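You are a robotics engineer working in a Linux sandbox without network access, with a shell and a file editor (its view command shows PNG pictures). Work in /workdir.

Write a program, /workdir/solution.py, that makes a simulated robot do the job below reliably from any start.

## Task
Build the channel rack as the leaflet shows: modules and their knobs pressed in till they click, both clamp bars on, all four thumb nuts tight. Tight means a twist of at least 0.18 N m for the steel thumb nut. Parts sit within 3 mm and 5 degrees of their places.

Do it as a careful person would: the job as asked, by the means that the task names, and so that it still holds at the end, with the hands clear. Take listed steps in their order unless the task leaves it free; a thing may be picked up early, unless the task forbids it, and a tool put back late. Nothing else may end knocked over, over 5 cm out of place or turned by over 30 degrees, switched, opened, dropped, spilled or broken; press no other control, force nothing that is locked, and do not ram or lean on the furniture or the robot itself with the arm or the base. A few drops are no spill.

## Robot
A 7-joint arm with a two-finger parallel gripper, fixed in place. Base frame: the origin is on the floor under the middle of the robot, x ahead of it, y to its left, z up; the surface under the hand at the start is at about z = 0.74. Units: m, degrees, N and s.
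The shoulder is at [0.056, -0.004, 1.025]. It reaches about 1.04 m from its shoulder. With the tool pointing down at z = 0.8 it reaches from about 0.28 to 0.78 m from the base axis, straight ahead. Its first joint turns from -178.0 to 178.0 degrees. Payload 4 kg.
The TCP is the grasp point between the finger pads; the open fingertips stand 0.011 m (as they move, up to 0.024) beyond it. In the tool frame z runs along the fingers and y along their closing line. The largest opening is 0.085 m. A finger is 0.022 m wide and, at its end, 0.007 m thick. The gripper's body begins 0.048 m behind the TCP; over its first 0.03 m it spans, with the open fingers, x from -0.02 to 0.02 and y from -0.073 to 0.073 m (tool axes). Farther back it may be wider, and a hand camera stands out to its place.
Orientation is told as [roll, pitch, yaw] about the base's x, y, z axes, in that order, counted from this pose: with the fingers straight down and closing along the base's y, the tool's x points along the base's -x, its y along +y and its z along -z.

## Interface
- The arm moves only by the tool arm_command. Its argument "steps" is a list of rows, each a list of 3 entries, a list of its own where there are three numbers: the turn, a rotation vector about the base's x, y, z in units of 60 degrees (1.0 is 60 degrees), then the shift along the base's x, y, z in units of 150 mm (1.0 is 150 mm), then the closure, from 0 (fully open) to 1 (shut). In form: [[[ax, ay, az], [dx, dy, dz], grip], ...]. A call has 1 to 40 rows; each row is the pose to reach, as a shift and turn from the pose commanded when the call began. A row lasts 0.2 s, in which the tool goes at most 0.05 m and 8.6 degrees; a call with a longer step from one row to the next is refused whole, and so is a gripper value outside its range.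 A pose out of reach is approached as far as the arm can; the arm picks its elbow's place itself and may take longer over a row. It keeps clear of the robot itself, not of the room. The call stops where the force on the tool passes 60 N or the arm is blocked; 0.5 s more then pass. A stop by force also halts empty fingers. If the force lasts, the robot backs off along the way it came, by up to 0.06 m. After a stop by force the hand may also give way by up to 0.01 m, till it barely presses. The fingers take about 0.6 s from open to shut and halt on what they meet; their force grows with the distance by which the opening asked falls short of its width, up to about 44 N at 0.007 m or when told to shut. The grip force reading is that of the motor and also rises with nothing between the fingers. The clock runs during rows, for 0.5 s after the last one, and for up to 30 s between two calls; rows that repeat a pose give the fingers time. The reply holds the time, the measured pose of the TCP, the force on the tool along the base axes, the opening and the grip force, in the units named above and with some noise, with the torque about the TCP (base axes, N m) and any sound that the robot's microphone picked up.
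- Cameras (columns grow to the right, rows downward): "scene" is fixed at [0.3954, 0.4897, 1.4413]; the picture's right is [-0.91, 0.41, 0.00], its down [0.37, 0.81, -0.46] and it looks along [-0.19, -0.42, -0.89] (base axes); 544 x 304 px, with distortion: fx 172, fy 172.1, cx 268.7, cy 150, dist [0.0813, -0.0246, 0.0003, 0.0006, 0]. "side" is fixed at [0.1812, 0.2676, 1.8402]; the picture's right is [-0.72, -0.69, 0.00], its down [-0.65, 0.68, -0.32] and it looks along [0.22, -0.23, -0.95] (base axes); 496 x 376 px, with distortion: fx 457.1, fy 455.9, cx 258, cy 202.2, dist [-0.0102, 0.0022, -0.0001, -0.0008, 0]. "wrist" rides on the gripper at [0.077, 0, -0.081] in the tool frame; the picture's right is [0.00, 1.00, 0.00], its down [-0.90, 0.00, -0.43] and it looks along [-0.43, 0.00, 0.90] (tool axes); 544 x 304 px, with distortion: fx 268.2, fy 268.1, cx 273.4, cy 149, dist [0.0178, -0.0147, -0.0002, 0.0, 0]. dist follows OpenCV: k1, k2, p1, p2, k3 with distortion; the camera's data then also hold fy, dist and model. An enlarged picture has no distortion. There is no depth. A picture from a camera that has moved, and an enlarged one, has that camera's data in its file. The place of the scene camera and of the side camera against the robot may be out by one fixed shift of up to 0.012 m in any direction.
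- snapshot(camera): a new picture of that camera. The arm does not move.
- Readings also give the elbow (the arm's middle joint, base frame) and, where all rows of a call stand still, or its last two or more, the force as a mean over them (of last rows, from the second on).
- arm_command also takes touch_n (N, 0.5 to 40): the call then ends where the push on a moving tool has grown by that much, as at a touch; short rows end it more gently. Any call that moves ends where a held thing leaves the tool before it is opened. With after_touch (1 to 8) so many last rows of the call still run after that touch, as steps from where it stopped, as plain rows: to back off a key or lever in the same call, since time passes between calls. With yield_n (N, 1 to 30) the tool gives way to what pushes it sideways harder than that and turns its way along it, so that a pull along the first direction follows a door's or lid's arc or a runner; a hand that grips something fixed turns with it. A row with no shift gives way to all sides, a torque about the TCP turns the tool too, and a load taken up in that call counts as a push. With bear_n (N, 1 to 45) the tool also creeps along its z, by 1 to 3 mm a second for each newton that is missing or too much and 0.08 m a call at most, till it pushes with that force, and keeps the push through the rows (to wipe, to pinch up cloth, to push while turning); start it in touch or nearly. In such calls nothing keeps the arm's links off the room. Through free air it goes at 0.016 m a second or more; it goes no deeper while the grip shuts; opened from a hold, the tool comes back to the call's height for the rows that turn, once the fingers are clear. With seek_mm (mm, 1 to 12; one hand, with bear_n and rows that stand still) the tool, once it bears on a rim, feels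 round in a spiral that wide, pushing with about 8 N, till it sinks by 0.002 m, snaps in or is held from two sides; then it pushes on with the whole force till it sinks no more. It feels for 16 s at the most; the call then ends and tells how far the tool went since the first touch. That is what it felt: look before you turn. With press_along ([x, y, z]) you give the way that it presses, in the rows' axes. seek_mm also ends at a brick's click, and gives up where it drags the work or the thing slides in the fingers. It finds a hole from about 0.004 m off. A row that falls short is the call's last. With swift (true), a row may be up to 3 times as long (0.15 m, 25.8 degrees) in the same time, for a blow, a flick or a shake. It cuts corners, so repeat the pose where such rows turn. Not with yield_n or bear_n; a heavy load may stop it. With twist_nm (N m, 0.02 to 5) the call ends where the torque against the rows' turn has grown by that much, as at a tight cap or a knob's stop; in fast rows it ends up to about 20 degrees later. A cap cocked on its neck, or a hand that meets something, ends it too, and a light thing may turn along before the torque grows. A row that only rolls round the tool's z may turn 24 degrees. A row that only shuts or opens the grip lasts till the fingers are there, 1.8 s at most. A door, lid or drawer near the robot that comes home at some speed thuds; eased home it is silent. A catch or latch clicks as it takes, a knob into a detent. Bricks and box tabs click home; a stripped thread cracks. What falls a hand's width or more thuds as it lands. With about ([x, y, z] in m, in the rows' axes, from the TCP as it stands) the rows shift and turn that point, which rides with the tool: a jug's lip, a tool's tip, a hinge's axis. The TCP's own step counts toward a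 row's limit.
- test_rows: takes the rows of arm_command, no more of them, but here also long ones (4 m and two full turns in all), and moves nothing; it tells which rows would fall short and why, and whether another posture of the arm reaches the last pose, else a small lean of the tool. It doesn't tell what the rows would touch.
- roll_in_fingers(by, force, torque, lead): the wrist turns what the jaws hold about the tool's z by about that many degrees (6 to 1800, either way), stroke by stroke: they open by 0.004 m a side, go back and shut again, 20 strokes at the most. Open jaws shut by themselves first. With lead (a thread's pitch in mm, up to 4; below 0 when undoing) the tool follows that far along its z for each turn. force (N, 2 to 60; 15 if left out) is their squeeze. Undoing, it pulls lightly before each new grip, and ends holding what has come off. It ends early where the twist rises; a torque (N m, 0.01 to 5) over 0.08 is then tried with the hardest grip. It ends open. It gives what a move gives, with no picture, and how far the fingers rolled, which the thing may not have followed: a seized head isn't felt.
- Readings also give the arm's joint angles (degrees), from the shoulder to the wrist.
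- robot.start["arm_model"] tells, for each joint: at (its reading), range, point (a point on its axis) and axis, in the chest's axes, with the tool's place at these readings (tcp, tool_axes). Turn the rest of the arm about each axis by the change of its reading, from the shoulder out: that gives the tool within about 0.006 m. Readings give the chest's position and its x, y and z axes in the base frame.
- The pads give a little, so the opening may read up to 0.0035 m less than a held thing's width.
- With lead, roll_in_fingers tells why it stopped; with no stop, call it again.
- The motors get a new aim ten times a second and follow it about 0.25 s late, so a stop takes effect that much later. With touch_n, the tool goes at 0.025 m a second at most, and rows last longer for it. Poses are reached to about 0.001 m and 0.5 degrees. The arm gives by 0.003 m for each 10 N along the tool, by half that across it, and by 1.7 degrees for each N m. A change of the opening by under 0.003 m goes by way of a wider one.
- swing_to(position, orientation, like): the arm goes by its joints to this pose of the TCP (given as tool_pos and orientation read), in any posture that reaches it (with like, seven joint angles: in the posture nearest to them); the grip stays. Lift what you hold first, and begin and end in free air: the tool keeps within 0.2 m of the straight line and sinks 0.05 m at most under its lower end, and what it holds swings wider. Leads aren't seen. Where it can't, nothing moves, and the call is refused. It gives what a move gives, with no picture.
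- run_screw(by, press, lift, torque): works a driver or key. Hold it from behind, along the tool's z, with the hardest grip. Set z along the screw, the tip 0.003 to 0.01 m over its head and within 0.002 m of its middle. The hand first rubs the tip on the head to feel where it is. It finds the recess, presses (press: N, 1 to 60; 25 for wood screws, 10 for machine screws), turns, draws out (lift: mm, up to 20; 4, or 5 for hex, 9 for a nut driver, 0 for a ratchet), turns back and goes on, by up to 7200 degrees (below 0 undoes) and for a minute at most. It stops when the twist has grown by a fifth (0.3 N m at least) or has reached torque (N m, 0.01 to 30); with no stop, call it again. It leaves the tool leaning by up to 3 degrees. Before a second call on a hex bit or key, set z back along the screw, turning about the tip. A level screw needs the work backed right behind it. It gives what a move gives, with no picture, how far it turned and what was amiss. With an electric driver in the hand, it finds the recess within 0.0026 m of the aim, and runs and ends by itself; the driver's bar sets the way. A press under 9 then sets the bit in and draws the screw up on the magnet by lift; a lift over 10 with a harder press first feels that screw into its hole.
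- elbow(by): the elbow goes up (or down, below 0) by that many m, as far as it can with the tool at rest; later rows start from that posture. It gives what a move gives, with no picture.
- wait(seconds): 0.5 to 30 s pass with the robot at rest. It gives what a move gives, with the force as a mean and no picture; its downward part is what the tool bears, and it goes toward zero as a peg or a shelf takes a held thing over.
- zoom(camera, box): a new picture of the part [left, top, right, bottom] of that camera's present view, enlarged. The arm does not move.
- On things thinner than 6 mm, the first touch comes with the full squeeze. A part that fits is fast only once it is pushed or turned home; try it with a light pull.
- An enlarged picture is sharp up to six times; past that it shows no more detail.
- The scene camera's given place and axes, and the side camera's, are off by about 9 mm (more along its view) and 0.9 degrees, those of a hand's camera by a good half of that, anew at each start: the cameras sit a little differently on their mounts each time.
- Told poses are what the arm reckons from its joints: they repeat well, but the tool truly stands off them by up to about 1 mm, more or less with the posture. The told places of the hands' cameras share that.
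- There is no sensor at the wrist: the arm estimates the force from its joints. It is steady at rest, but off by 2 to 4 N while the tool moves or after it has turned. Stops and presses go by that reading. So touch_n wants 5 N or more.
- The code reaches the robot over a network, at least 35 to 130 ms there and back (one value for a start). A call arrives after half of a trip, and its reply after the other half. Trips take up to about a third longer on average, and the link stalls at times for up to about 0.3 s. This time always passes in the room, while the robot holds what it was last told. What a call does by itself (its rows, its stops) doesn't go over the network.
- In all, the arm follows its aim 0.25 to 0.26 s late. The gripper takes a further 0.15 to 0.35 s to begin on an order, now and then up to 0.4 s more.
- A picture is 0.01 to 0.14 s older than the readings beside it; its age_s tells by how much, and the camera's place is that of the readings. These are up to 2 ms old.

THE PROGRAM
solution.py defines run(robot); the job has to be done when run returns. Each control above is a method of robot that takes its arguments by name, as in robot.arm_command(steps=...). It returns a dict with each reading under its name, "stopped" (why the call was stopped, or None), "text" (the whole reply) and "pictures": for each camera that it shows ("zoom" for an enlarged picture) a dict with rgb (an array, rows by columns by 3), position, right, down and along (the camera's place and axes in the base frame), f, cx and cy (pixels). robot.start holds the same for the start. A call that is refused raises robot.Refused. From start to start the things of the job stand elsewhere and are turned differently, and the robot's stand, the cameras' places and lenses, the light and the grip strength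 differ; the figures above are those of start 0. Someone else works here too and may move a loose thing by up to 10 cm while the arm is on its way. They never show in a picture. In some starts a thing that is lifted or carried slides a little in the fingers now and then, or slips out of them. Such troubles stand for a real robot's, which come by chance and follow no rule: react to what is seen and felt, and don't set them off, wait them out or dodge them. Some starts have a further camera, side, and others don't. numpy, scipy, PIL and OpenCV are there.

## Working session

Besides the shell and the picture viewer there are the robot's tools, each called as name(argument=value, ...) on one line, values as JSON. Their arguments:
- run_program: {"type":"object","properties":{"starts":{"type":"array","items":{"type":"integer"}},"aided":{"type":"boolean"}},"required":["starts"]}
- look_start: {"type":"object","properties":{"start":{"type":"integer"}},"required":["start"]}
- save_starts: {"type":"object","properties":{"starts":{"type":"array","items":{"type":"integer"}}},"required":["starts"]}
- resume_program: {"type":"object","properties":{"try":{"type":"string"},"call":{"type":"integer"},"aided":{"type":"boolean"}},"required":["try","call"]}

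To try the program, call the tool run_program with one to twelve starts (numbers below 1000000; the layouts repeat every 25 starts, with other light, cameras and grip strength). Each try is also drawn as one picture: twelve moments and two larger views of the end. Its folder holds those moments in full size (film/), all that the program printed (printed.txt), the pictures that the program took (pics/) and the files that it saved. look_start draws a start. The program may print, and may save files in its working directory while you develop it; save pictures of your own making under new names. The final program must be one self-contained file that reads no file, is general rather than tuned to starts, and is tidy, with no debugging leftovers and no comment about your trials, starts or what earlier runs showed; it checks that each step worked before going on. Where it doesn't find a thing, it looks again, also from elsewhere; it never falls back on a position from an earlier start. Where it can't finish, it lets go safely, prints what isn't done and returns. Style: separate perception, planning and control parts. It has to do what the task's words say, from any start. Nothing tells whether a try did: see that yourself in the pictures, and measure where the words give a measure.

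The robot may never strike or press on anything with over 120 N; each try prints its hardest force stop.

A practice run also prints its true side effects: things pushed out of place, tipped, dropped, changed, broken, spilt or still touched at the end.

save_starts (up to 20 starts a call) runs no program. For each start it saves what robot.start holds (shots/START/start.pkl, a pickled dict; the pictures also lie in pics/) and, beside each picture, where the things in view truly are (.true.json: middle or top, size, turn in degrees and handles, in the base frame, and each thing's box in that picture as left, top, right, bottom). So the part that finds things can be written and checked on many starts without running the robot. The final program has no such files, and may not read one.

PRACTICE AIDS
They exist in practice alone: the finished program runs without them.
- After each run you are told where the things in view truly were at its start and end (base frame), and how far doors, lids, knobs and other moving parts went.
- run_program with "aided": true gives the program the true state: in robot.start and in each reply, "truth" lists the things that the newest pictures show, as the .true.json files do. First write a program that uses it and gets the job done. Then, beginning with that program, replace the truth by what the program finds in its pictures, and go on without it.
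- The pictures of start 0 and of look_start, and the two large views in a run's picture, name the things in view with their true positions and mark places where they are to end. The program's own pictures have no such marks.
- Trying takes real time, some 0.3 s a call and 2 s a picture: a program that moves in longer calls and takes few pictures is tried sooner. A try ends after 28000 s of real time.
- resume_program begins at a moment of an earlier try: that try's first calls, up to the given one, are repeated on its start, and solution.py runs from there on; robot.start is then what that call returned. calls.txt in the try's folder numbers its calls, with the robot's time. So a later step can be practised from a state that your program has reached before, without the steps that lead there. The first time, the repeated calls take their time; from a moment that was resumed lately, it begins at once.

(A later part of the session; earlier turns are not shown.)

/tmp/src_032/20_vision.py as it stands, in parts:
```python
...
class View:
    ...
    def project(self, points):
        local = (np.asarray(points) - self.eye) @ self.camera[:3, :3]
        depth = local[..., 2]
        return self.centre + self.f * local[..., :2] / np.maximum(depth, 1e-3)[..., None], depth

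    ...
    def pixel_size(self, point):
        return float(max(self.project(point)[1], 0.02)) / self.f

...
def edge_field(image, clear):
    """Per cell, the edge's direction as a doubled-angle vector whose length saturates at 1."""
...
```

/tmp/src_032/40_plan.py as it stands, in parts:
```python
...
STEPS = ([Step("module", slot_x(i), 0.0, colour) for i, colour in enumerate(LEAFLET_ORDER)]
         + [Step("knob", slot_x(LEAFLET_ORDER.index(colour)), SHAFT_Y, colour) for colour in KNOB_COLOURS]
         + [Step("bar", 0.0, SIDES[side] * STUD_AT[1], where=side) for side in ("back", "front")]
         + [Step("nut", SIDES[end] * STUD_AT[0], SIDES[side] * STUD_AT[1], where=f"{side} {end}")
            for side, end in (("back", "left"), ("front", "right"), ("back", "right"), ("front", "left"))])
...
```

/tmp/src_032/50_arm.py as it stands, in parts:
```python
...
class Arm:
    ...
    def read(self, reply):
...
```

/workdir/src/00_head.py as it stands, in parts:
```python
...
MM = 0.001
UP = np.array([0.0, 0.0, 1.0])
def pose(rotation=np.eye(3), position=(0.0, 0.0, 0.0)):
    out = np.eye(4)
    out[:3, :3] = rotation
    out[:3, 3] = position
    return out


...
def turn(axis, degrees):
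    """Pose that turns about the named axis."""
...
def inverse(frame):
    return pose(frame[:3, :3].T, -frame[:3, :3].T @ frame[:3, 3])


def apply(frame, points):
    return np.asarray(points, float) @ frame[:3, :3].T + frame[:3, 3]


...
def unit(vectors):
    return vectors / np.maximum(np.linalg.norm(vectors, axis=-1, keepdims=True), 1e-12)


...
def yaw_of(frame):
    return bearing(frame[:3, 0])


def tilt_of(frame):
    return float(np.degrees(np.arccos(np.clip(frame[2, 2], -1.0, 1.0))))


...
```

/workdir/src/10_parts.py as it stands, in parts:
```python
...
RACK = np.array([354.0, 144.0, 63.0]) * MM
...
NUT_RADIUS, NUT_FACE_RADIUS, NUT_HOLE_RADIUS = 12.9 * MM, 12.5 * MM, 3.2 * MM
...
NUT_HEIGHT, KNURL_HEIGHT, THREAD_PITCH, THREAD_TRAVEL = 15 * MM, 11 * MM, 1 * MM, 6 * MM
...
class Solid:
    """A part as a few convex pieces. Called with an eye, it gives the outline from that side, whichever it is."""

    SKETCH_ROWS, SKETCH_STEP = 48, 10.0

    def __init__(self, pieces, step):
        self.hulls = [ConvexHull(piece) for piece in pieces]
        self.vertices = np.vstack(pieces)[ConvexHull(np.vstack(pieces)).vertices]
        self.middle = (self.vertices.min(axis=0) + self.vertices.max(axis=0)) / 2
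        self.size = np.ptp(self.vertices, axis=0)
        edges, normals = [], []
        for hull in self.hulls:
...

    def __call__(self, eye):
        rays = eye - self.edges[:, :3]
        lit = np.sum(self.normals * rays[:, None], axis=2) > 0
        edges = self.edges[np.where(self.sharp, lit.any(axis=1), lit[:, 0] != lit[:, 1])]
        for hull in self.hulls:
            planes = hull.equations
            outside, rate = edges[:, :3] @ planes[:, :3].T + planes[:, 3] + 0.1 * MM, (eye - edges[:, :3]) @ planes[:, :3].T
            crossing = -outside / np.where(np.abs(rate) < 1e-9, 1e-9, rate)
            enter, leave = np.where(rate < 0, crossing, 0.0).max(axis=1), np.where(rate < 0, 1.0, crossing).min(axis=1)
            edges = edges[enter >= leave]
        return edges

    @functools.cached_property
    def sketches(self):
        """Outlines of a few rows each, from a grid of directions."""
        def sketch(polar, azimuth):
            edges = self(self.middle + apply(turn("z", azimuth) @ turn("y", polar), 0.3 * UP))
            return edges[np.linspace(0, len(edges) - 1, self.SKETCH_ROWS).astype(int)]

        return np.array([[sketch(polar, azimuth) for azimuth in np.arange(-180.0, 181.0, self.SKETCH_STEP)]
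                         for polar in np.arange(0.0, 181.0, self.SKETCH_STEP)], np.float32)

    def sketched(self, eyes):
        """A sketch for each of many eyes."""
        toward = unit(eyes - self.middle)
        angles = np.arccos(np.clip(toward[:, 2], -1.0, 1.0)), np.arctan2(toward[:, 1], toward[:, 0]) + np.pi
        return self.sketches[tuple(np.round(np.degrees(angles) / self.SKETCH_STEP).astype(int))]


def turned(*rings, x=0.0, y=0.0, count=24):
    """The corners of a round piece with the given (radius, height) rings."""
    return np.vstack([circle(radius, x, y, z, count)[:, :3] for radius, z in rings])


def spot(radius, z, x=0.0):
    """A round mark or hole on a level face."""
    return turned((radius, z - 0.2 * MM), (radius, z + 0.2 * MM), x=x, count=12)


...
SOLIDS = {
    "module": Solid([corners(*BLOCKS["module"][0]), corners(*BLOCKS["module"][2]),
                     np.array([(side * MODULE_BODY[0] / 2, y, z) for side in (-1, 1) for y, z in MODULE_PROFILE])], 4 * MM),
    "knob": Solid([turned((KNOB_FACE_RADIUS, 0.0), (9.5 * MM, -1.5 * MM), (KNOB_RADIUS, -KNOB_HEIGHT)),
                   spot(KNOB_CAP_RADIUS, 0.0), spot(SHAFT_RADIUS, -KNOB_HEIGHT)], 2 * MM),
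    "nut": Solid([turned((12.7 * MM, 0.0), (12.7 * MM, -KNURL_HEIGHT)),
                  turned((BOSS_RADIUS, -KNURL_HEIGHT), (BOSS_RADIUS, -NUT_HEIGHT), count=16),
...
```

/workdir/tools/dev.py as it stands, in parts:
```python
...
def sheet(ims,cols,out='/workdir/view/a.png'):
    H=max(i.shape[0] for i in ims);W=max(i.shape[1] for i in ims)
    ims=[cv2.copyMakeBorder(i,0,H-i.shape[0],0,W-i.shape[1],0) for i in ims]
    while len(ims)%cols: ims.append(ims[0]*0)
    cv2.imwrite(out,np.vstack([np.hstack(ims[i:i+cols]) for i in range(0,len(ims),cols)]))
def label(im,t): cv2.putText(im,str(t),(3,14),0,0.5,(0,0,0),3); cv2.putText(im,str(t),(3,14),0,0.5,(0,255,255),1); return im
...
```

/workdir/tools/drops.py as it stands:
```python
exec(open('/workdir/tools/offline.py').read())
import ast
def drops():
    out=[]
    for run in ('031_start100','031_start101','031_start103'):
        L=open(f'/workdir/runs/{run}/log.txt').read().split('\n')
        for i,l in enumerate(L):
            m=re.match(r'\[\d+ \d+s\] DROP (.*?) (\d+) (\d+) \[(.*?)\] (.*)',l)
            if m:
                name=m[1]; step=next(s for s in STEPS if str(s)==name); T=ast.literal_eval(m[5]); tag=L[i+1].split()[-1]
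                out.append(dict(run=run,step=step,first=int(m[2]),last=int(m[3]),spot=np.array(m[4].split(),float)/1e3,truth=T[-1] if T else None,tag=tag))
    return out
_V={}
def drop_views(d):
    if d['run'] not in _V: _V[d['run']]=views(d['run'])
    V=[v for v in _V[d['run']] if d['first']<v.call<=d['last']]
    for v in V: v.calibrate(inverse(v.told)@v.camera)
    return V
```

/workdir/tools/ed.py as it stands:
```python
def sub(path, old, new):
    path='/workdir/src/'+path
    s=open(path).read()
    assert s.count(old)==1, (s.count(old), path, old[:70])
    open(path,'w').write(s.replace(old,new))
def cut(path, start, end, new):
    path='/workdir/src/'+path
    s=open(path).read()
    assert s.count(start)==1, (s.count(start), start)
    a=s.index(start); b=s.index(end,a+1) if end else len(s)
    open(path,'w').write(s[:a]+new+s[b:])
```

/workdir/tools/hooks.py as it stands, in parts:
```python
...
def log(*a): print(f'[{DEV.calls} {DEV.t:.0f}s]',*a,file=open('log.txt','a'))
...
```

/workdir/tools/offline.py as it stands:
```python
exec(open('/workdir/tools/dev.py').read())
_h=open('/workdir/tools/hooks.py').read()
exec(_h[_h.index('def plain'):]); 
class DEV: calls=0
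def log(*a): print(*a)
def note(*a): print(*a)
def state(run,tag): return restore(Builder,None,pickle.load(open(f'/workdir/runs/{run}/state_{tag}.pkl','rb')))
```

```bash
cd /workdir && cat > src/25_fallen.py <<'E'


# ---- Finding a part that lies any way up ---------------------------------------------


class EdgeMap:
    """A view's edges at a coarseness that suits a solid, for scoring many poses of it at once."""

    def __init__(self, view, solid, near, blur):
        self.view, self.solid = view, solid
        self.scale = min(1.0, view.pixel_size(near) / max(blur / 3, 0.4 * MM))
        clear = cv2.resize(view.clear, None, fx=self.scale, fy=self.scale, interpolation=cv2.INTER_NEAREST)
        edges = edge_field(cv2.resize(view.rgb, None, fx=self.scale, fy=self.scale, interpolation=cv2.INTER_AREA), clear)
        cells = blur * self.scale / view.pixel_size(near)
        edges = cv2.GaussianBlur(edges, (0, 0), cells) * np.hypot(1.0, 0.9 * cells)
        edges /= np.maximum(np.linalg.norm(edges, axis=2, keepdims=True), 1.0)
        self.map = np.dstack([edges, clear]).astype(np.float32)

    def tally(self, rotations, positions):
        """For each pose: how much of the outline lies on edges of its own direction, and how much of it is in view."""
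        view, camera = self.view, self.view.camera[:3, :3]
        rows = self.solid.sketched(np.einsum("nji,nj->ni", rotations, view.eye - positions))
        to_camera = (rotations.transpose(0, 2, 1) @ camera).astype(np.float32)
        points = rows[..., :3] @ to_camera + ((positions - view.eye) @ camera).astype(np.float32)[:, None]
        along = rows[..., 3:] @ to_camera
        rays = points[..., :2] / np.maximum(points[..., 2:], 0.02)
        dx, dy = np.moveaxis(along[..., :2] - rays * along[..., 2:], 2, 0)
        pixels = rays * np.float32(view.f * self.scale) + ((view.centre + 0.5) * self.scale - 0.5).astype(np.float32)
        met = cv2.remap(self.map, pixels, None, cv2.INTER_LINEAR)
        agreement = (met[..., 0] * (dy * dy - dx * dx) - 2 * met[..., 1] * dx * dy) / (dx * dx + dy * dy + 1e-9)
        return np.stack([agreement.mean(axis=1), met[..., 2].mean(axis=1)])


def score_poses(maps, rotations, middles):
    positions = middles - rotations @ maps[0].solid.middle
    parts = [slice(first, first + 4000) for first in range(0, len(positions), 4000)]
    agreement, seen = sum(np.hstack([edges.tally(rotations[part], positions[part]) for part in parts]) for edges in maps)
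    return agreement / np.maximum(seen, 0.62 * len(maps))


def tumble(solid, spots, chance):
    """Random poses, as rotations and middles, in which the solid lies on or a little over the given spots."""
    count, hull = len(spots), ConvexHull(solid.vertices)
    a, b, c = np.moveaxis(solid.vertices[hull.simplices], 1, 0)
    areas = np.linalg.norm(np.cross(b - a, c - a), axis=1)
    wobble = chance.choice([0.03, 0.12, 1.0], (count, 1), p=[0.45, 0.4, 0.15]) * chance.normal(size=(count, 3))
    down = unit(hull.equations[chance.choice(len(areas), count, p=areas / areas.sum()), :3] + wobble)
    ahead = unit(np.cross(down, chance.normal(size=(count, 3))))
    lift = chance.exponential(chance.choice([2 * MM, 6 * MM, 25 * MM], count, p=[0.5, 0.35, 0.15]))
    height = (down @ (solid.vertices - solid.middle).T).max(axis=1) + lift
    return np.stack([ahead, np.cross(ahead, down), -down], axis=1), spots + height[:, None] * UP


def fittest(scores, rotations, middles, count, spacing):
    """The best poses, with no more than one for each cell of places and attitudes."""
    order = np.argsort(-scores)[:40 * count]
    cells = np.round(np.c_[middles[order] / spacing, rotations[order, :, 2] * 1.5]).astype(int)
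    order = order[np.sort(np.unique(cells, axis=0, return_index=True)[1])[:count]]
    return scores[order], rotations[order], middles[order]


def find_tumbled(views, solid, spots, chance):
    """Poses that explain the views best, bred from random ones at the spots, as (score, pose), best first."""
    near, blur = spots.mean(axis=0), np.clip(np.median(solid.size) / 14, 2 * MM, 5 * MM)
    levers = np.sqrt(np.sum(solid.size ** 2) - solid.size ** 2) / 2.5
    rotations, middles = tumble(solid, spots, chance)
    for share, count in ((1.0, 600), (0.6, 150), (0.35, 50), (0.2, 20)):
        maps = [EdgeMap(view, solid, near, share * blur) for view in views]
        scores, rotations, middles = fittest(score_poses(maps, rotations, middles), rotations, middles, count, 3 * blur)
        for stride in share * blur * np.array([2.0, 1.5, 1.0, 1.0, 0.7, 0.5]):
            steps = stride * chance.normal(size=(len(scores), 12, 6)) * (chance.random((len(scores), 12, 6)) < 0.5)
            turns = Rotation.from_rotvec((steps[..., 3:] / levers).reshape(-1, 3)).as_matrix()
            tried = (np.repeat(rotations, 12, axis=0) @ turns, (middles[:, None] + steps[..., :3] @ rotations.transpose(0, 2, 1)).reshape(-1, 3))
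            gains = score_poses(maps, *tried).reshape(-1, 12)
            better = gains.max(axis=1) > scores
            chosen = (12 * np.arange(len(scores)) + gains.argmax(axis=1))[better]
            scores[better], rotations[better], middles[better] = gains.ravel()[chosen], tried[0][chosen], tried[1][chosen]
    return sorted(((float(score), pose(rotation, middle - rotation @ solid.middle))
                   for score, rotation, middle in zip(scores, rotations, middles)), key=lambda found: -found[0])
E
cat >> tools/drops.py <<'E'
def real_drops():
    out=[]
    for run,name,a,b,spot,t in (('032_start113','front left nut',593,604,(-100.6,-591,876),None),('032_start118','front right nut',423,434,(709,-176,780),None),
        ('032_start115','back bar',279,290,(362,-446,871),dict(centre=[.293,-.351,.745])),('032_start114','red module',80,89,(475,156,920),None)):
        out.append(dict(run=run,step=next(s for s in STEPS if str(s)==name),first=a,last=b,spot=np.array(spot)/1e3,truth=t,tag='survey'))
    return out
def crop(v,T,solid,size=200):
    p=apply(T,solid.middle); c=v.project(p)[0]; r=max(4,int(max(0.7*min(solid.size.max(),.3),.03)/v.pixel_size(p))); k=size/(2*r)
    M=np.array([[k,0,size/2-k*c[0]],[0,k,size/2-k*c[1]]]); im=cv2.warpAffine(v.rgb,M,(size,size),flags=cv2.INTER_CUBIC)[:,:,::-1].clip(0,255).astype(np.uint8).copy()
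    o=solid(apply(inverse(T),v.eye))
    for u,w in v.project(apply(T,o[:,:3]))[0]@M[:,:2].T+M[:,2]:
        if 0<=u<size-1 and 0<=w<size-1: im[int(round(w)),int(round(u))]=(0,255,0)
    return im
E
cat > /tmp/t5.py <<'E'
exec(open('/workdir/tools/drops.py').read())
D=drops()+real_drops(); ims=[]; rng=np.random.default_rng(0)
for i in map(int,sys.argv[1:]):
    d=D[i]; w=state(d['run'],d['tag']); sc=w.scene; V=drop_views(d)[0::2]; kind=d['step'].kind; S=SOLIDS[kind]
    N=200000; xy=d['spot'][:2]+rng.normal(size=(N,2))*0.07
    loc=apply(inverse(sc.rack),np.c_[xy,np.zeros(N)]); z=np.where((np.abs(loc[:,:2])<RACK[:2]/2).all(axis=1),sc.rack[2,3],sc.table+.001)
    t0=time.time(); F=find_tumbled(V,S,np.c_[xy,z],rng); t=d['truth']
    K=[]
    for s,T in F:
        if all(np.linalg.norm(apply(T,S.middle)-apply(U,S.middle))>.015 for _,U in K): K.append((s,T))
    print(i,d['step'],round(time.time()-t0),'tilt',t and t.get('tilt'),'|',' | '.join(f'{s:.2f} t{tilt_of(T):.0f} '+(f'e{np.linalg.norm(apply(T,S.middle)-t["centre"])*1e3:.0f}' if t else f'd{np.linalg.norm(T[:2,3]-d["spot"][:2])*1e3:.0f}') for s,T in K[:4]),flush=True)
    pickle.dump(K,open(f'/tmp/fall_{i}.pkl','wb'))
E
export OMP_NUM_THREADS=1 OPENBLAS_NUM_THREADS=1; (python3 /tmp/t5.py 0 1 3 5 7 8 9 11 13 14 31 32 > /tmp/o1.txt 2>&1 &  python3 /tmp/t5.py 17 19 21 22 25 26 27 28 29 30 33 34 > /tmp/o2.txt 2>&1; wait); cat /tmp/o1.txt /tmp/o2.txt
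```

```text
0 white module 3 tilt 7 | 0.77 t8 e2 | 0.61 t7 e151 | 0.60 t2 e143 | 0.58 t9 e200
1 red module 3 tilt 81 | 0.78 t9 e134 | 0.72 t83 e2 | 0.58 t4 e196 | 0.57 t62 e271
3 blue module 3 tilt 84 | 0.56 t112 e155 | 0.56 t15 e136 | 0.56 t14 e305 | 0.55 t17 e85
5 yellow knob 3 tilt 99 | 0.87 t1 e122 | 0.76 t80 e71 | 0.74 t155 e165 | 0.66 t76 e2
7 purple knob 3 tilt 88 | 0.59 t28 e142 | 0.57 t8 e225 | 0.57 t37 e135 | 0.50 t10 e240
8 front right nut 3 tilt None | 0.87 t17 d177 | 0.66 t33 d149 | 0.64 t31 d137
9 back bar 3 tilt 0 | 0.97 t2 e3 | 0.89 t178 e20 | 0.85 t179 e43 | 0.85 t178 e20
11 red module 3 tilt 87 | 0.75 t1 e79 | 0.71 t85 e5 | 0.55 t121 e19 | 0.54 t21 e83
13 blue module 2 tilt 78 | 0.73 t77 e5 | 0.66 t6 e153 | 0.65 t21 e169 | 0.65 t51 e236
14 red knob 2 tilt 13 | 0.86 t12 e1 | 0.84 t2 e231 | 0.83 t3 e202 | 0.77 t4 e210
31 front left nut 2 tilt None | 0.55 t10 d5 | 0.54 t10 d4 | 0.54 t86 d184 | 0.54 t87 d99
32 front right nut 2 tilt None | 0.67 t96 d132 | 0.64 t174 d110 | 0.63 t173 d136 | 0.62 t85 d257
17 front right nut 3 tilt None | 0.93 t6 d25 | 0.89 t12 d101 | 0.68 t171 d88 | 0.64 t171 d104
19 back bar 3 tilt 6 | 0.86 t9 e4 | 0.76 t16 e255 | 0.75 t160 e45 | 0.75 t171 e18
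21 red module 3 tilt 49 | 0.78 t1 e125 | 0.75 t49 e4 | 0.70 t148 e123 | 0.65 t19 e112
22 blue module 3 tilt 87 | 0.76 t87 e2 | 0.74 t2 e229 | 0.69 t170 e225 | 0.61 t14 e80
25 orange knob 3 tilt 88 | 0.80 t3 e168 | 0.74 t88 e2 | 0.72 t154 e153 | 0.70 t3 e281
26 purple knob 3 tilt 88 | 0.77 t156 e158 | 0.77 t123 e162 | 0.72 t23 e93 | 0.70 t161 e147
27 back left nut 2 tilt None | 0.94 t10 d89 | 0.93 t9 d7 | 0.89 t17 d56 | 0.87 t16 d108
28 front right nut 2 tilt None | 0.95 t11 d88 | 0.86 t17 d107 | 0.85 t18 d10 | 0.85 t10 d16
29 back right nut 2 tilt None | 0.90 t18 d89 | 0.87 t12 d6 | 0.86 t20 d31
30 front left nut 2 tilt None | 0.52 t74 d204 | 0.52 t73 d188 | 0.49 t107 d137 | 0.49 t72 d156
33 back bar 2 tilt None | 0.88 t75 e14 | 0.85 t73 e27 | 0.80 t68 e27 | 0.80 t71 e28
34 red module 2 tilt None | 0.80 t7 d20 | 0.78 t13 d163 | 0.73 t16 d20 | 0.71 t152 d152
```

```bash
cd /workdir && cat > /tmp/t6.py <<'E'
exec(open('/workdir/tools/drops.py').read())
D=drops()+real_drops(); ims=[]; rng=np.random.default_rng(0)
for i in (31,32,29,25):
    d=D[i]; w=state(d['run'],d['tag']); sc=w.scene; V=drop_views(d)[1::2]; kind=d['step'].kind; S=SOLIDS[kind]
    c={31:d['spot'][:2],32:d['spot'][:2]+[0,-.02],29:d['spot'][:2],25:np.array([.373,-.347])}[i]
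    N=100000; xy=c+rng.normal(size=(N,2))*0.015
    F=find_tumbled(V,S,np.c_[xy,np.full(N,sc.table+.001)],rng)
    print(i,V[0].rgb.shape,V[0].pixel_size(F[0][1][:3,3]),[(round(s,2),round(tilt_of(T))) for s,T in F[:8]])
    for v in V: ims.append(label(crop(v,F[0][1],S,260),i))
sheet(ims,6)
E
python3 /tmp/t6.py
```

```text
31 (307, 544, 3) 0.0007016786273947368 [(0.53, 13), (0.52, 172), (0.52, 97), (0.52, 17), (0.51, 95), (0.51, 17), (0.51, 97), (0.51, 93)]
32 (307, 544, 3) 0.0007651335463979352 [(0.55, 96), (0.55, 97), (0.53, 96), (0.52, 91), (0.51, 101), (0.51, 89), (0.51, 94), (0.51, 92)]
29 (307, 544, 3) 0.0006851847896179963 [(0.89, 12), (0.88, 1), (0.88, 19), (0.88, 4), (0.86, 20), (0.86, 17), (0.85, 3), (0.82, 15)]
25 (307, 544, 3) 0.0007000014324513912 [(0.82, 88), (0.8, 91), (0.8, 91), (0.78, 92), (0.74, 95), (0.73, 91), (0.73, 99), (0.72, 82)]
```

View /workdir/view/a.png

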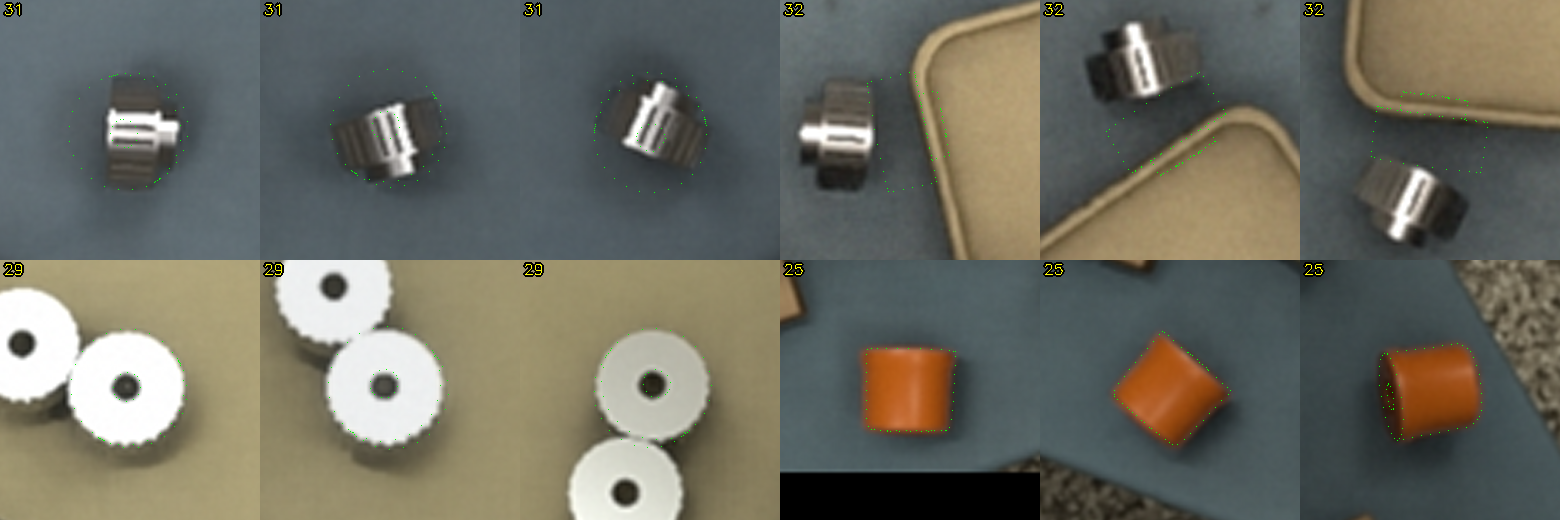

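```bash
cd /workdir && python3 - <<'E'
exec(open('/workdir/tools/ed.py').read())
cut('25_fallen.py','class EdgeMap:','def tumble(','''def contrasted(rgb):
    """A picture in which dark edges and changes of tint count as much as bright edges."""
    light = np.log(np.maximum(rgb, 0.0) + 20.0)
    grey = light.mean(axis=2, keepdims=True)
    return 110.0 * (grey + TINT * cv2.GaussianBlur(light - grey, (0, 0), 0.8))


def foreground(rgb, window):
    """How much each pixel stands out from its surroundings, other than by a shadow (0 to 1)."""
    shrink = min(1.0, 21.0 / window)
    small = cv2.resize(rgb, None, fx=shrink, fy=shrink, interpolation=cv2.INTER_AREA).astype(np.uint8)
    ground = cv2.resize(cv2.medianBlur(small, 21), rgb.shape[1::-1])
    change = np.log((cv2.GaussianBlur(rgb, (0, 0), 1.0) + 12.0) / (ground + 12.0))
    grey = change.mean(axis=2)
    tint = np.linalg.norm(change - grey[..., None], axis=2)
    return np.clip(np.max([tint / 0.1 - 0.4, grey / 0.25 - 0.4, -grey / 0.3 - 1.0], axis=0), 0.0, 1.0)

TINT=2.5; INNER=0.5
class EdgeMap:
    """A view's edges at a coarseness that suits a solid, for scoring many poses of it at once."""

    def __init__(self, view, solid, near, blur):
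        self.view, self.solid = view, solid
        self.scale = min(1.0, view.pixel_size(near) / max(blur / 3, 0.4 * MM))
        cell = view.pixel_size(near) / self.scale
        rgb = cv2.resize(view.rgb, None, fx=self.scale, fy=self.scale, interpolation=cv2.INTER_AREA)
        clear = cv2.resize(view.clear, None, fx=self.scale, fy=self.scale, interpolation=cv2.INTER_NEAREST)
        edges = cv2.GaussianBlur(edge_field(contrasted(rgb), clear), (0, 0), blur / cell) * np.hypot(1.0, 0.9 * blur / cell)
        edges /= np.maximum(np.linalg.norm(edges, axis=2, keepdims=True), 1.0)
        self.edges = np.dstack([edges, clear]).astype(np.float32)
        self.body = (foreground(rgb, 3.5 * np.median(solid.size) / cell) * clear).astype(np.float32)

    def tally(self, rotations, middles):
        """For each pose: how well the picture bears it out, and how much of the outline is in view."""
        view, camera = self.view, self.view.camera[:3, :3]
        rows = self.solid.sketched(np.einsum("nji,nj->ni", rotations, view.eye - middles))
        to_camera = (rotations.transpose(0, 2, 1) @ camera).astype(np.float32)
        centres = ((middles - view.eye) @ camera).astype(np.float32)[:, None]
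        spokes, along = rows[..., :3] @ to_camera, rows[..., 3:] @ to_camera
        rays, inner = (points[..., :2] / np.maximum(points[..., 2:], 0.02) for points in (centres + spokes, centres + 0.7 * spokes[:, ::2]))
        dx, dy = np.moveaxis(along[..., :2] - rays * along[..., 2:], 2, 0)
        f, centre = np.float32(view.f * self.scale), ((view.centre + 0.5) * self.scale - 0.5).astype(np.float32)
        met = cv2.remap(self.edges, rays * f + centre, None, cv2.INTER_LINEAR)
        agreement = (met[..., 0] * (dy * dy - dx * dx) - 2 * met[..., 1] * dx * dy) / (dx * dx + dy * dy + 1e-9)
        body = cv2.remap(self.body, inner * f + centre, None, cv2.INTER_LINEAR)
        return np.stack([(agreement.mean(axis=1) + INNER * body.mean(axis=1)) / (1 + INNER), met[..., 2].mean(axis=1)])


def score_poses(maps, rotations, middles):
    parts = [slice(first, first + 4000) for first in range(0, len(middles), 4000)]
    agreement, seen = sum(np.hstack([edges.tally(rotations[part], middles[part]) for part in parts]) for edges in maps)
    return agreement / np.maximum(seen, 0.62 * len(maps))


''')
sub('10_parts.py','''            return edges[np.linspace(0, len(edges) - 1, self.SKETCH_ROWS).astype(int)]
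''','''            return edges[np.linspace(0, len(edges) - 1, self.SKETCH_ROWS).astype(int)] - np.r_[self.middle, 0.0, 0.0, 0.0]
''')
sub('10_parts.py','''        """Outlines of a few rows each, from a grid of directions."""''','''        """Outlines of a few rows each, about the middle, from a grid of directions."""''')
sub('10_parts.py','''        """A sketch for each of many eyes."""
        toward = unit(eyes - self.middle)''','''        """A sketch for each of many eyes, which are counted from the middle."""
        toward = unit(eyes)''')
E
cat > /tmp/t7.py <<'E'
exec(open('/workdir/tools/drops.py').read())
D=drops()+real_drops(); ims=[]; rng=np.random.default_rng(0)
for i in (31,32):
    d=D[i]; w=state(d['run'],d['tag']); sc=w.scene; V=drop_views(d)[1::2]; kind=d['step'].kind; S=SOLIDS[kind]
    c=d['spot'][:2]
    N=200000; xy=c+rng.normal(size=(N,2))*0.05
    for TINT,INNER in ((1,0.01),(2.5,0.01),(4,.01),(1,.5),(2.5,.5)):
        F=find_tumbled(V,S,np.c_[xy,np.full(N,sc.table+.001)],rng)
        print(i,TINT,INNER,[(round(s,2),round(tilt_of(T)),round(np.linalg.norm(apply(T,S.middle)[:2]-c)*1e3)) for s,T in F[:7]])
    for v in V: ims.append(label(crop(v,F[0][1],S,260),i))
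    for v in V:
        E=EdgeMap(v,S,F[0][1][:3,3],0.0007); v.rgb=np.dstack([E.body*255,np.linalg.norm(E.edges[...,:2],axis=2)*255,E.body*0]); ims.append(crop(v,F[0][1],S,260))
sheet(ims,6)
E
python3 /tmp/t7.py
```

```text
31 1 0.01 [(0.57, 86, 91), (0.57, 16, 6), (0.56, 86, 101), (0.56, 16, 6), (0.55, 11, 5), (0.54, 86, 92), (0.54, 170, 11)]
31 2.5 0.01 [(0.63, 8, 5), (0.63, 9, 5), (0.61, 19, 6), (0.61, 17, 6), (0.6, 11, 5), (0.59, 10, 5), (0.58, 10, 5)]
31 4 0.01 [(0.69, 9, 5), (0.65, 16, 6), (0.64, 10, 5), (0.63, 17, 6), (0.61, 17, 6), (0.6, 17, 6), (0.6, 14, 6)]
31 1 0.5 [(0.69, 87, 60), (0.69, 87, 58), (0.68, 103, 73), (0.68, 104, 76), (0.68, 87, 62), (0.68, 88, 123), (0.67, 87, 53)]
31 2.5 0.5 [(0.7, 10, 5), (0.7, 87, 55), (0.7, 16, 6), (0.7, 87, 56), (0.69, 6, 5), (0.69, 11, 5), (0.69, 16, 6)]
32 1 0.01 [(0.68, 85, 128), (0.67, 161, 159), (0.67, 157, 129), (0.67, 24, 126), (0.67, 85, 137), (0.66, 175, 113), (0.66, 16, 152)]
32 2.5 0.01 [(0.73, 162, 130), (0.71, 172, 117), (0.71, 161, 132), (0.7, 172, 129), (0.7, 163, 125), (0.7, 23, 126), (0.7, 163, 128)]
32 4 0.01 [(0.76, 166, 133), (0.75, 163, 130), (0.75, 162, 127), (0.71, 21, 130), (0.7, 166, 156), (0.7, 21, 128), (0.7, 177, 117)]
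32 1 0.5 [(0.77, 87, 122), (0.75, 164, 156), (0.75, 13, 124), (0.74, 86, 126), (0.74, 21, 127), (0.74, 172, 121), (0.73, 88, 126)]
32 2.5 0.5 [(0.78, 86, 123), (0.77, 87, 125), (0.77, 21, 128), (0.76, 83, 123), (0.75, 94, 126), (0.74, 13, 126), (0.74, 85, 124)]
```

View /workdir/view/a.png

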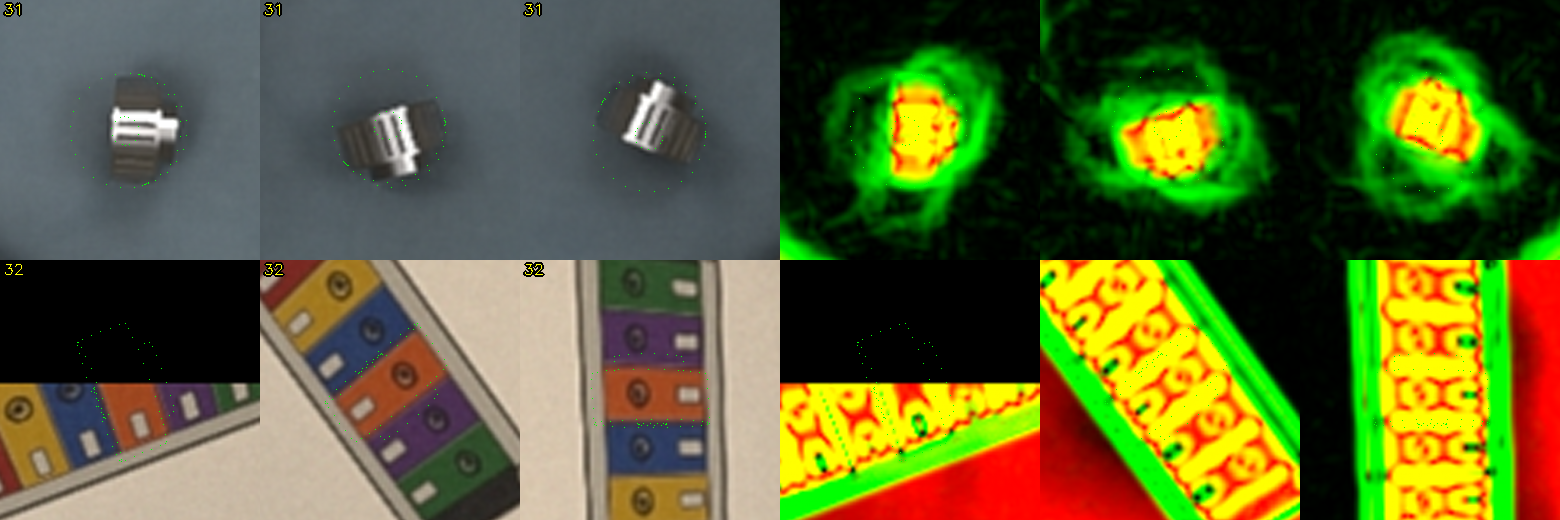

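```bash
cd /workdir && python3 - <<'E'
exec(open('/workdir/tools/ed.py').read())
cut('10_parts.py','''    def __call__(self, eye):''','''def turned(''','''    def __call__(self, eye):
        lit = np.sum(self.normals * (eye - self.edges[:, :3])[:, None], axis=2) > 0
        edges = self.edges[np.where(self.sharp, lit.any(axis=1), lit[:, 0] != lit[:, 1])]
        return edges[~self.hides(edges[:, :3], eye)]

    def hides(self, points, eye):
        out = np.zeros(len(points), bool)
        for hull in self.hulls:
            normals, offsets = hull.equations[:, :3].T, hull.equations[:, 3] + 0.1 * MM
            rate = (eye - points) @ normals
            crossing = -(points @ normals + offsets) / np.where(np.abs(rate) < 1e-9, 1e-9, rate)
            out |= np.where(rate < 0, crossing, 0.0).max(axis=1) < np.where(rate < 0, 1.0, crossing).min(axis=1)
        return out

    def sketch(self, toward):
        """A few outline points, their directions, and points just inside and just outside the silhouette."""
        eye = self.middle + 0.4 * toward
        points, along = np.hsplit(self(eye), 2)
        across = 0.08 * np.median(self.size) * unit(np.cross(along, eye - points))
        left, right = (self.hides(2 * probes - eye, eye) for probes in (points + across, points - across))
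        border, inward = points[left != right] - self.middle, np.where(left[:, None], across, -across)[left != right]
        return [rows[np.linspace(0, len(rows) - 1, self.SKETCH_ROWS).astype(int)]
                for rows in (points - self.middle, along, border + inward, border - inward)]

    @functools.cached_property
    def sketches(self):
        return np.array([[self.sketch(apply(turn("z", azimuth) @ turn("y", polar), UP))
                          for azimuth in np.arange(-180.0, 181.0, self.SKETCH_STEP)]
                         for polar in np.arange(0.0, 181.0, self.SKETCH_STEP)], np.float32)

    def sketched(self, directions):
        """The nearest of the stored sketches for each of many directions."""
        x, y, z = directions.T
        angles = np.degrees([np.arctan2(np.hypot(x, y), z), np.arctan2(y, x) + np.pi])
        return self.sketches[tuple(np.round(angles / self.SKETCH_STEP).astype(int))]


''')
sub('10_parts.py','SKETCH_ROWS, SKETCH_STEP = 48, 10.0','SKETCH_ROWS, SKETCH_STEP = 40, 10.0')
cut('25_fallen.py','TINT=2.5; INNER','def score_poses','''TINT=2.5; INNER=0.7; GAIN=50
class EdgeMap:
    """A view's edges and foreground, blurred, for scoring many poses of a solid at once."""

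    def __init__(self, view, solid, near, blur):
        self.view, self.solid = view, solid
        scale = min(1.0, view.pixel_size(near) / max(blur / 3, 0.4 * MM))
        self.f, self.centre = np.float32(view.f * scale), ((view.centre + 0.5) * scale - 0.5).astype(np.float32)
        cell = view.pixel_size(near) / scale
        rgb = cv2.resize(view.rgb, None, fx=scale, fy=scale, interpolation=cv2.INTER_AREA)
        clear = cv2.resize(view.clear, None, fx=scale, fy=scale, interpolation=cv2.INTER_NEAREST)
        edges = cv2.GaussianBlur(edge_field(contrasted(rgb), clear), (0, 0), blur / cell) * np.hypot(1.0, 0.9 * blur / cell)
        edges /= np.maximum(np.linalg.norm(edges, axis=2, keepdims=True), 1.0)
        self.edges = np.dstack([edges, clear]).astype(np.float32)
        body = foreground(rgb, 3.5 * np.median(solid.size) / cell) * clear
        self.body = cv2.GaussianBlur(body.astype(np.float32), (0, 0), 0.6 * blur / cell)

    def tally(self, rotations, middles):
        """For each pose: how well the picture bears it out, and how much of the outline is in view."""
        eye, camera = self.view.eye, self.view.camera[:3, :3]
        sketches = self.solid.sketched(np.einsum("nji,nj->ni", rotations, eye - middles))
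        to_camera = (rotations.transpose(0, 2, 1) @ camera).astype(np.float32)
        points, along, inside, outside = np.moveaxis(sketches @ to_camera[:, None], 1, 0)
        centres = ((middles - eye) @ camera).astype(np.float32)[:, None]

        def rays(spokes):
            spots = centres + spokes
            return spots[..., :2] / np.maximum(spots[..., 2:], 0.02)

        def sample(image, where):
            return cv2.remap(image, where * self.f + self.centre, None, cv2.INTER_LINEAR)

        outline = rays(points)
        dx, dy = np.moveaxis(along[..., :2] - outline * along[..., 2:], 2, 0)
        met = sample(self.edges, outline)
        edges = (met[..., 0] * (dy * dy - dx * dx) - 2 * met[..., 1] * dx * dy) / (dx * dx + dy * dy + 1e-9)
        body = sample(self.body, rays(inside)) - sample(self.body, rays(outside))
        return np.stack([(edges + INNER * body) / (1 + INNER), met[..., 2]]).mean(axis=2)


''')
sub('25_fallen.py','return 110.0 * (grey','return GAIN * (grey')
E
cat > /tmp/t7.py <<'E'
exec(open('/workdir/tools/drops.py').read())
D=drops()+real_drops(); ims=[]; rng=np.random.default_rng(0)
for i in (31,32):
    d=D[i]; w=state(d['run'],d['tag']); sc=w.scene; V=drop_views(d)[1::2]; kind=d['step'].kind; S=SOLIDS[kind]
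    c=d['spot'][:2]
    N=100000; xy=c+rng.normal(size=(N,2))*0.05
    for TINT,INNER,GAIN in ((1,0.7,50),(2.5,0.7,50),(2.5,.7,30),(4,.7,30),(2.5,1.5,50)):
        t0=time.time(); F=find_tumbled(V,S,np.c_[xy,np.full(N,sc.table+.001)],rng)
        print(i,TINT,INNER,GAIN,round(time.time()-t0),[(round(s,2),round(tilt_of(T)),round(yaw_of(T@turn('y',-90))),round(np.linalg.norm(apply(T,S.middle)[:2]-c)*1e3)) for s,T in F[:6]])
    for v in V: ims.append(label(crop(v,F[0][1],S,260),i))
sheet(ims,6)
E
python3 /tmp/t7.py
```

```text
Traceback (most recent call last):
  File "/tmp/t7.py", line 8, in <module>
    t0=time.time(); F=find_tumbled(V,S,np.c_[xy,np.full(N,sc.table+.001)],rng)
                      ~~~~~~~~~~~~^^^^^^^^^^^^^^^^^^^^^^^^^^^^^^^^^^^^^^^^^^^^
  File "solution", line 1013, in find_tumbled
  File "solution", line 981, in score_poses
  File "solution", line 981, in <genexpr>
  File "solution", line 959, in tally
  File "solution", line 410, in sketched
  File "solution", line 402, in sketches
  File "solution", line 397, in sketch
IndexError: index 0 is out of bounds for axis 0 with size 0
```

View /workdir/view/a.png

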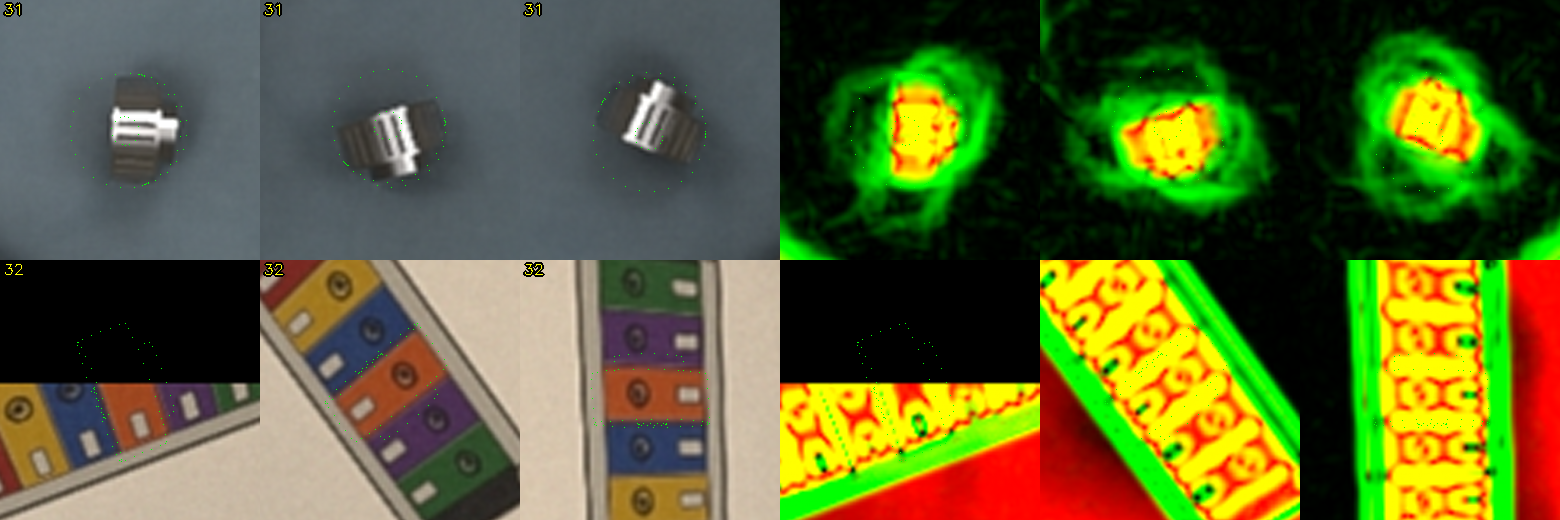

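```bash
cd /workdir && cat > /tmp/t8.py <<'E'
exec(open('/workdir/tools/offline.py').read())
S=SOLIDS['nut']
for pol in (0,10,40,90,170,180):
    t=apply(turn('y',pol),UP); eye=S.middle+.4*t; o=S(eye); print(pol,len(o),len(S.edges),S.sharp.sum(), S.hides(np.array([2*S.middle-eye]),eye), np.round(np.unique(np.round(o[:,2]*1e3)),1))
E
python3 /tmp/t8.py
```

```text
0 36 304 128 [ True] [0.]
10 58 304 128 [ True] [-11. -10.  -8.  -6.  -3.  -1.   0.]
40 60 304 128 [ True] [-11. -10.  -8.  -6.  -3.  -1.   0.]
90 66 304 128 [ True] [-15. -14. -12. -11. -10.  -8.  -6.  -3.  -1.   0.]
170 86 304 128 [ True] [-15. -14. -12. -11. -10.  -8.  -6.  -3.  -1.   0.]
180 52 304 128 [False] [-15. -11.]
```

```bash
cd /workdir && python3 - <<'E'
exec(open('/workdir/tools/ed.py').read())
sub('10_parts.py','''            crossing = -(points @ normals + offsets) / np.where(np.abs(rate) < 1e-9, 1e-9, rate)
''','''            rate[np.abs(rate) < 1e-9] = 1e-9
            crossing = -(points @ normals + offsets) / rate
''')
E
python3 /tmp/t7.py
```

```text
31 1 0.7 50 4 [(0.51, 105, -50, 71), (0.51, 11, -6, 5), (0.5, 6, -24, 5), (0.5, 6, -25, 5), (0.5, 103, -44, 68), (0.49, 9, -16, 4)]
31 2.5 0.7 50 3 [(0.58, 86, -21, 8), (0.57, 8, -23, 5), (0.57, 86, -21, 8), (0.56, 6, -28, 5), (0.56, 8, -4, 5), (0.56, 7, -11, 5)]
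31 2.5 0.7 30 4 [(0.49, 6, -26, 5), (0.49, 86, -24, 8), (0.49, 6, -23, 5), (0.49, 86, -21, 8), (0.47, 6, -27, 5), (0.47, 173, 169, 5)]
31 4 0.7 30 3 [(0.54, 6, -32, 5), (0.53, 86, -18, 8), (0.52, 7, -32, 5), (0.52, 86, -20, 8), (0.5, 12, -67, 58), (0.5, 7, -20, 5)]
31 2.5 1.5 50 3 [(0.66, 86, -21, 8), (0.64, 86, -19, 8), (0.64, 7, -27, 6), (0.63, 7, -25, 5), (0.62, 86, -21, 8), (0.61, 174, 150, 5)]
32 1 0.7 50 4 [(0.62, 82, 103, 130), (0.58, 52, 113, 127), (0.57, 13, -33, 125), (0.57, 171, 163, 119), (0.57, 14, -33, 127), (0.56, 168, 176, 121)]
32 2.5 0.7 50 4 [(0.6, 54, -109, 125), (0.6, 51, 113, 127), (0.6, 35, 115, 123), (0.59, 52, 112, 121), (0.59, 12, -34, 126), (0.58, 74, -175, 59)]
32 2.5 0.7 30 4 [(0.58, 81, 100, 125), (0.57, 53, 114, 127), (0.55, 24, -153, 123), (0.54, 24, 142, 129), (0.54, 36, -106, 128), (0.53, 52, 113, 125)]
32 4 0.7 30 4 [(0.62, 62, -96, 125), (0.6, 50, 115, 130), (0.58, 142, 81, 121), (0.57, 59, -98, 130), (0.55, 131, -65, 127), (0.54, 19, 148, 128)]
32 2.5 1.5 50 4 [(0.66, 24, 141, 128), (0.64, 29, 136, 122), (0.63, 36, -120, 127), (0.63, 83, 105, 130), (0.6, 106, 5, 114), (0.6, 79, 100, 128)]
```

```bash
cd /workdir && cat > /tmp/t7.py <<'E'
exec(open('/workdir/tools/drops.py').read())
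D=drops()+real_drops(); ims=[]; rng=np.random.default_rng(0)
for i in (31,32):
    d=D[i]; w=state(d['run'],d['tag']); sc=w.scene; V=drop_views(d)[1::2]; kind=d['step'].kind; S=SOLIDS[kind]
    c=d['spot'][:2]+([0,0] if i==31 else [0,-.02])
    N=100000; xy=c+rng.normal(size=(N,2))*0.012
    F=find_tumbled(V,S,np.c_[xy,np.full(N,sc.table+.001)],rng)
    a=next(f for f in F if 70<tilt_of(f[1])<110); b=next((f for f in F if tilt_of(f[1])<30),F[-1])
    for s,T in (a,b):
        m=apply(T,S.middle); out=[]
        for v in V:
            E=EdgeMap(v,S,m,.0004)
            for INNER in (0,1e6): out.append(E.tally(T[None,:3,:3],m[None])[0,0])
        INNER=.7
        print(i,round(s,2),round(tilt_of(T)),m*1e3,np.array(out))
    for v in V: ims.append(label(crop(v,a[1],S,260),i))
    for v in V:
        E=EdgeMap(v,S,a[1][:3,3],0.0004); v.rgb=np.dstack([E.body*255,np.linalg.norm(E.edges[...,:2],axis=2)*160,E.body*0]); ims.append(crop(v,b[1],S,260))
sheet(ims,6)
E
python3 /tmp/t7.py
```

```text
31 0.59 86 [-108.37 -590.27  755.59] [0.46 0.81 0.46 0.84 0.39 0.75]
31 0.57 6 [-105.56 -590.68  751.09] [0.46 0.73 0.48 0.72 0.45 0.72]
32 0.49 82 [ 707.33 -191.29  770.41] [0.44 0.54 0.44 0.41 0.43 0.7 ]
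32 0.54 7 [ 705.58 -194.54  749.27] [0.46 0.64 0.43 0.66 0.52 0.62]
```

View /workdir/view/a.png

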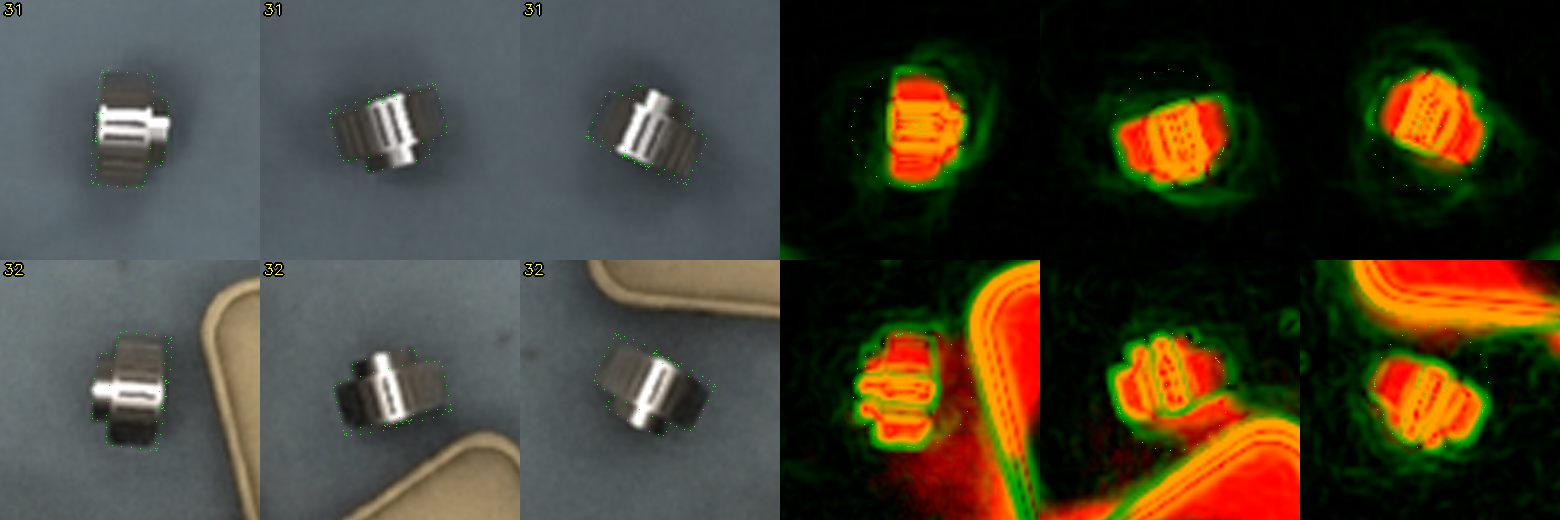

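```bash
cd /workdir && python3 - <<'E'
exec(open('/workdir/tools/ed.py').read())
cut('10_parts.py','''    def sketch(self, toward):''','''    @functools.cached_property''','''    def sketch(self, toward):
        """A few outline points, their directions, and points just inside and just outside the silhouette."""
        def spread(weights):
            return np.searchsorted(np.cumsum(weights) / weights.sum(), (np.arange(self.SKETCH_ROWS) + 0.5) / self.SKETCH_ROWS)

        eye = self.middle + 0.4 * toward
        points, along = np.hsplit(self(eye), 2)
        across = np.cross(along, unit(eye - points))
        lengths, across = np.linalg.norm(across, axis=1), 0.08 * np.median(self.size) * unit(across)
        left, right = (self.hides(2 * probes - eye, eye) for probes in (points + across, points - across))
        rows, border = spread(lengths), spread(lengths * (left != right))
        points, inward = points - self.middle, np.where(left[:, None], across, -across)
        return points[rows], along[rows], (points + inward)[border], (points - inward)[border]

''')
cut('25_fallen.py','def foreground(','TINT=2.5','''def foreground(rgb, window):
    """How much each pixel stands out from the surfaces round it, other than by a shadow (0 to 1)."""
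    shrink = min(1.0, 15.0 / window)
    small = cv2.resize(rgb, None, fx=shrink, fy=shrink, interpolation=cv2.INTER_AREA).astype(np.uint8)
    grounds, light = np.pad(cv2.medianBlur(small, 15), ((6, 6), (6, 6), (0, 0)), mode="edge"), cv2.GaussianBlur(rgb, (0, 0), 1.0)
    least = np.ones(rgb.shape[:2], np.float32)
    for row, column in itertools.product((0, 6, 12), repeat=2):
        ground = grounds[row:row + small.shape[0], column:column + small.shape[1]]
        change = np.log((light + 12.0) / (cv2.resize(ground, rgb.shape[1::-1], interpolation=cv2.INTER_NEAREST) + 12.0))
        grey = change.mean(axis=2)
        tint = np.linalg.norm(change - grey[..., None], axis=2)
        least = np.minimum(least, np.max([tint / 0.1 - 0.4, grey / 0.25 - 0.4, -grey / 0.3 - 1.0], axis=0))
    return np.maximum(least, 0.0)

''')
sub('10_parts.py','turned((12.7 * MM, 0.0), (12.7 * MM, -KNURL_HEIGHT))','turned((NUT_FACE_RADIUS, 0.0), (NUT_FACE_RADIUS, -KNURL_HEIGHT))')
E
python3 /tmp/t7.py
```

```text
31 0.55 86 [-108.23 -590.23  758.44] [0.49 0.74 0.46 0.75 0.4  0.66]
31 0.5 6 [-105.01 -590.58  754.05] [0.44 0.61 0.46 0.63 0.42 0.53]
32 0.51 82 [ 707.04 -191.75  759.57] [0.46 0.64 0.43 0.43 0.46 0.7 ]
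32 0.46 3 [ 706.09 -194.13  779.76] [0.45 0.44 0.46 0.44 0.45 0.54]
```

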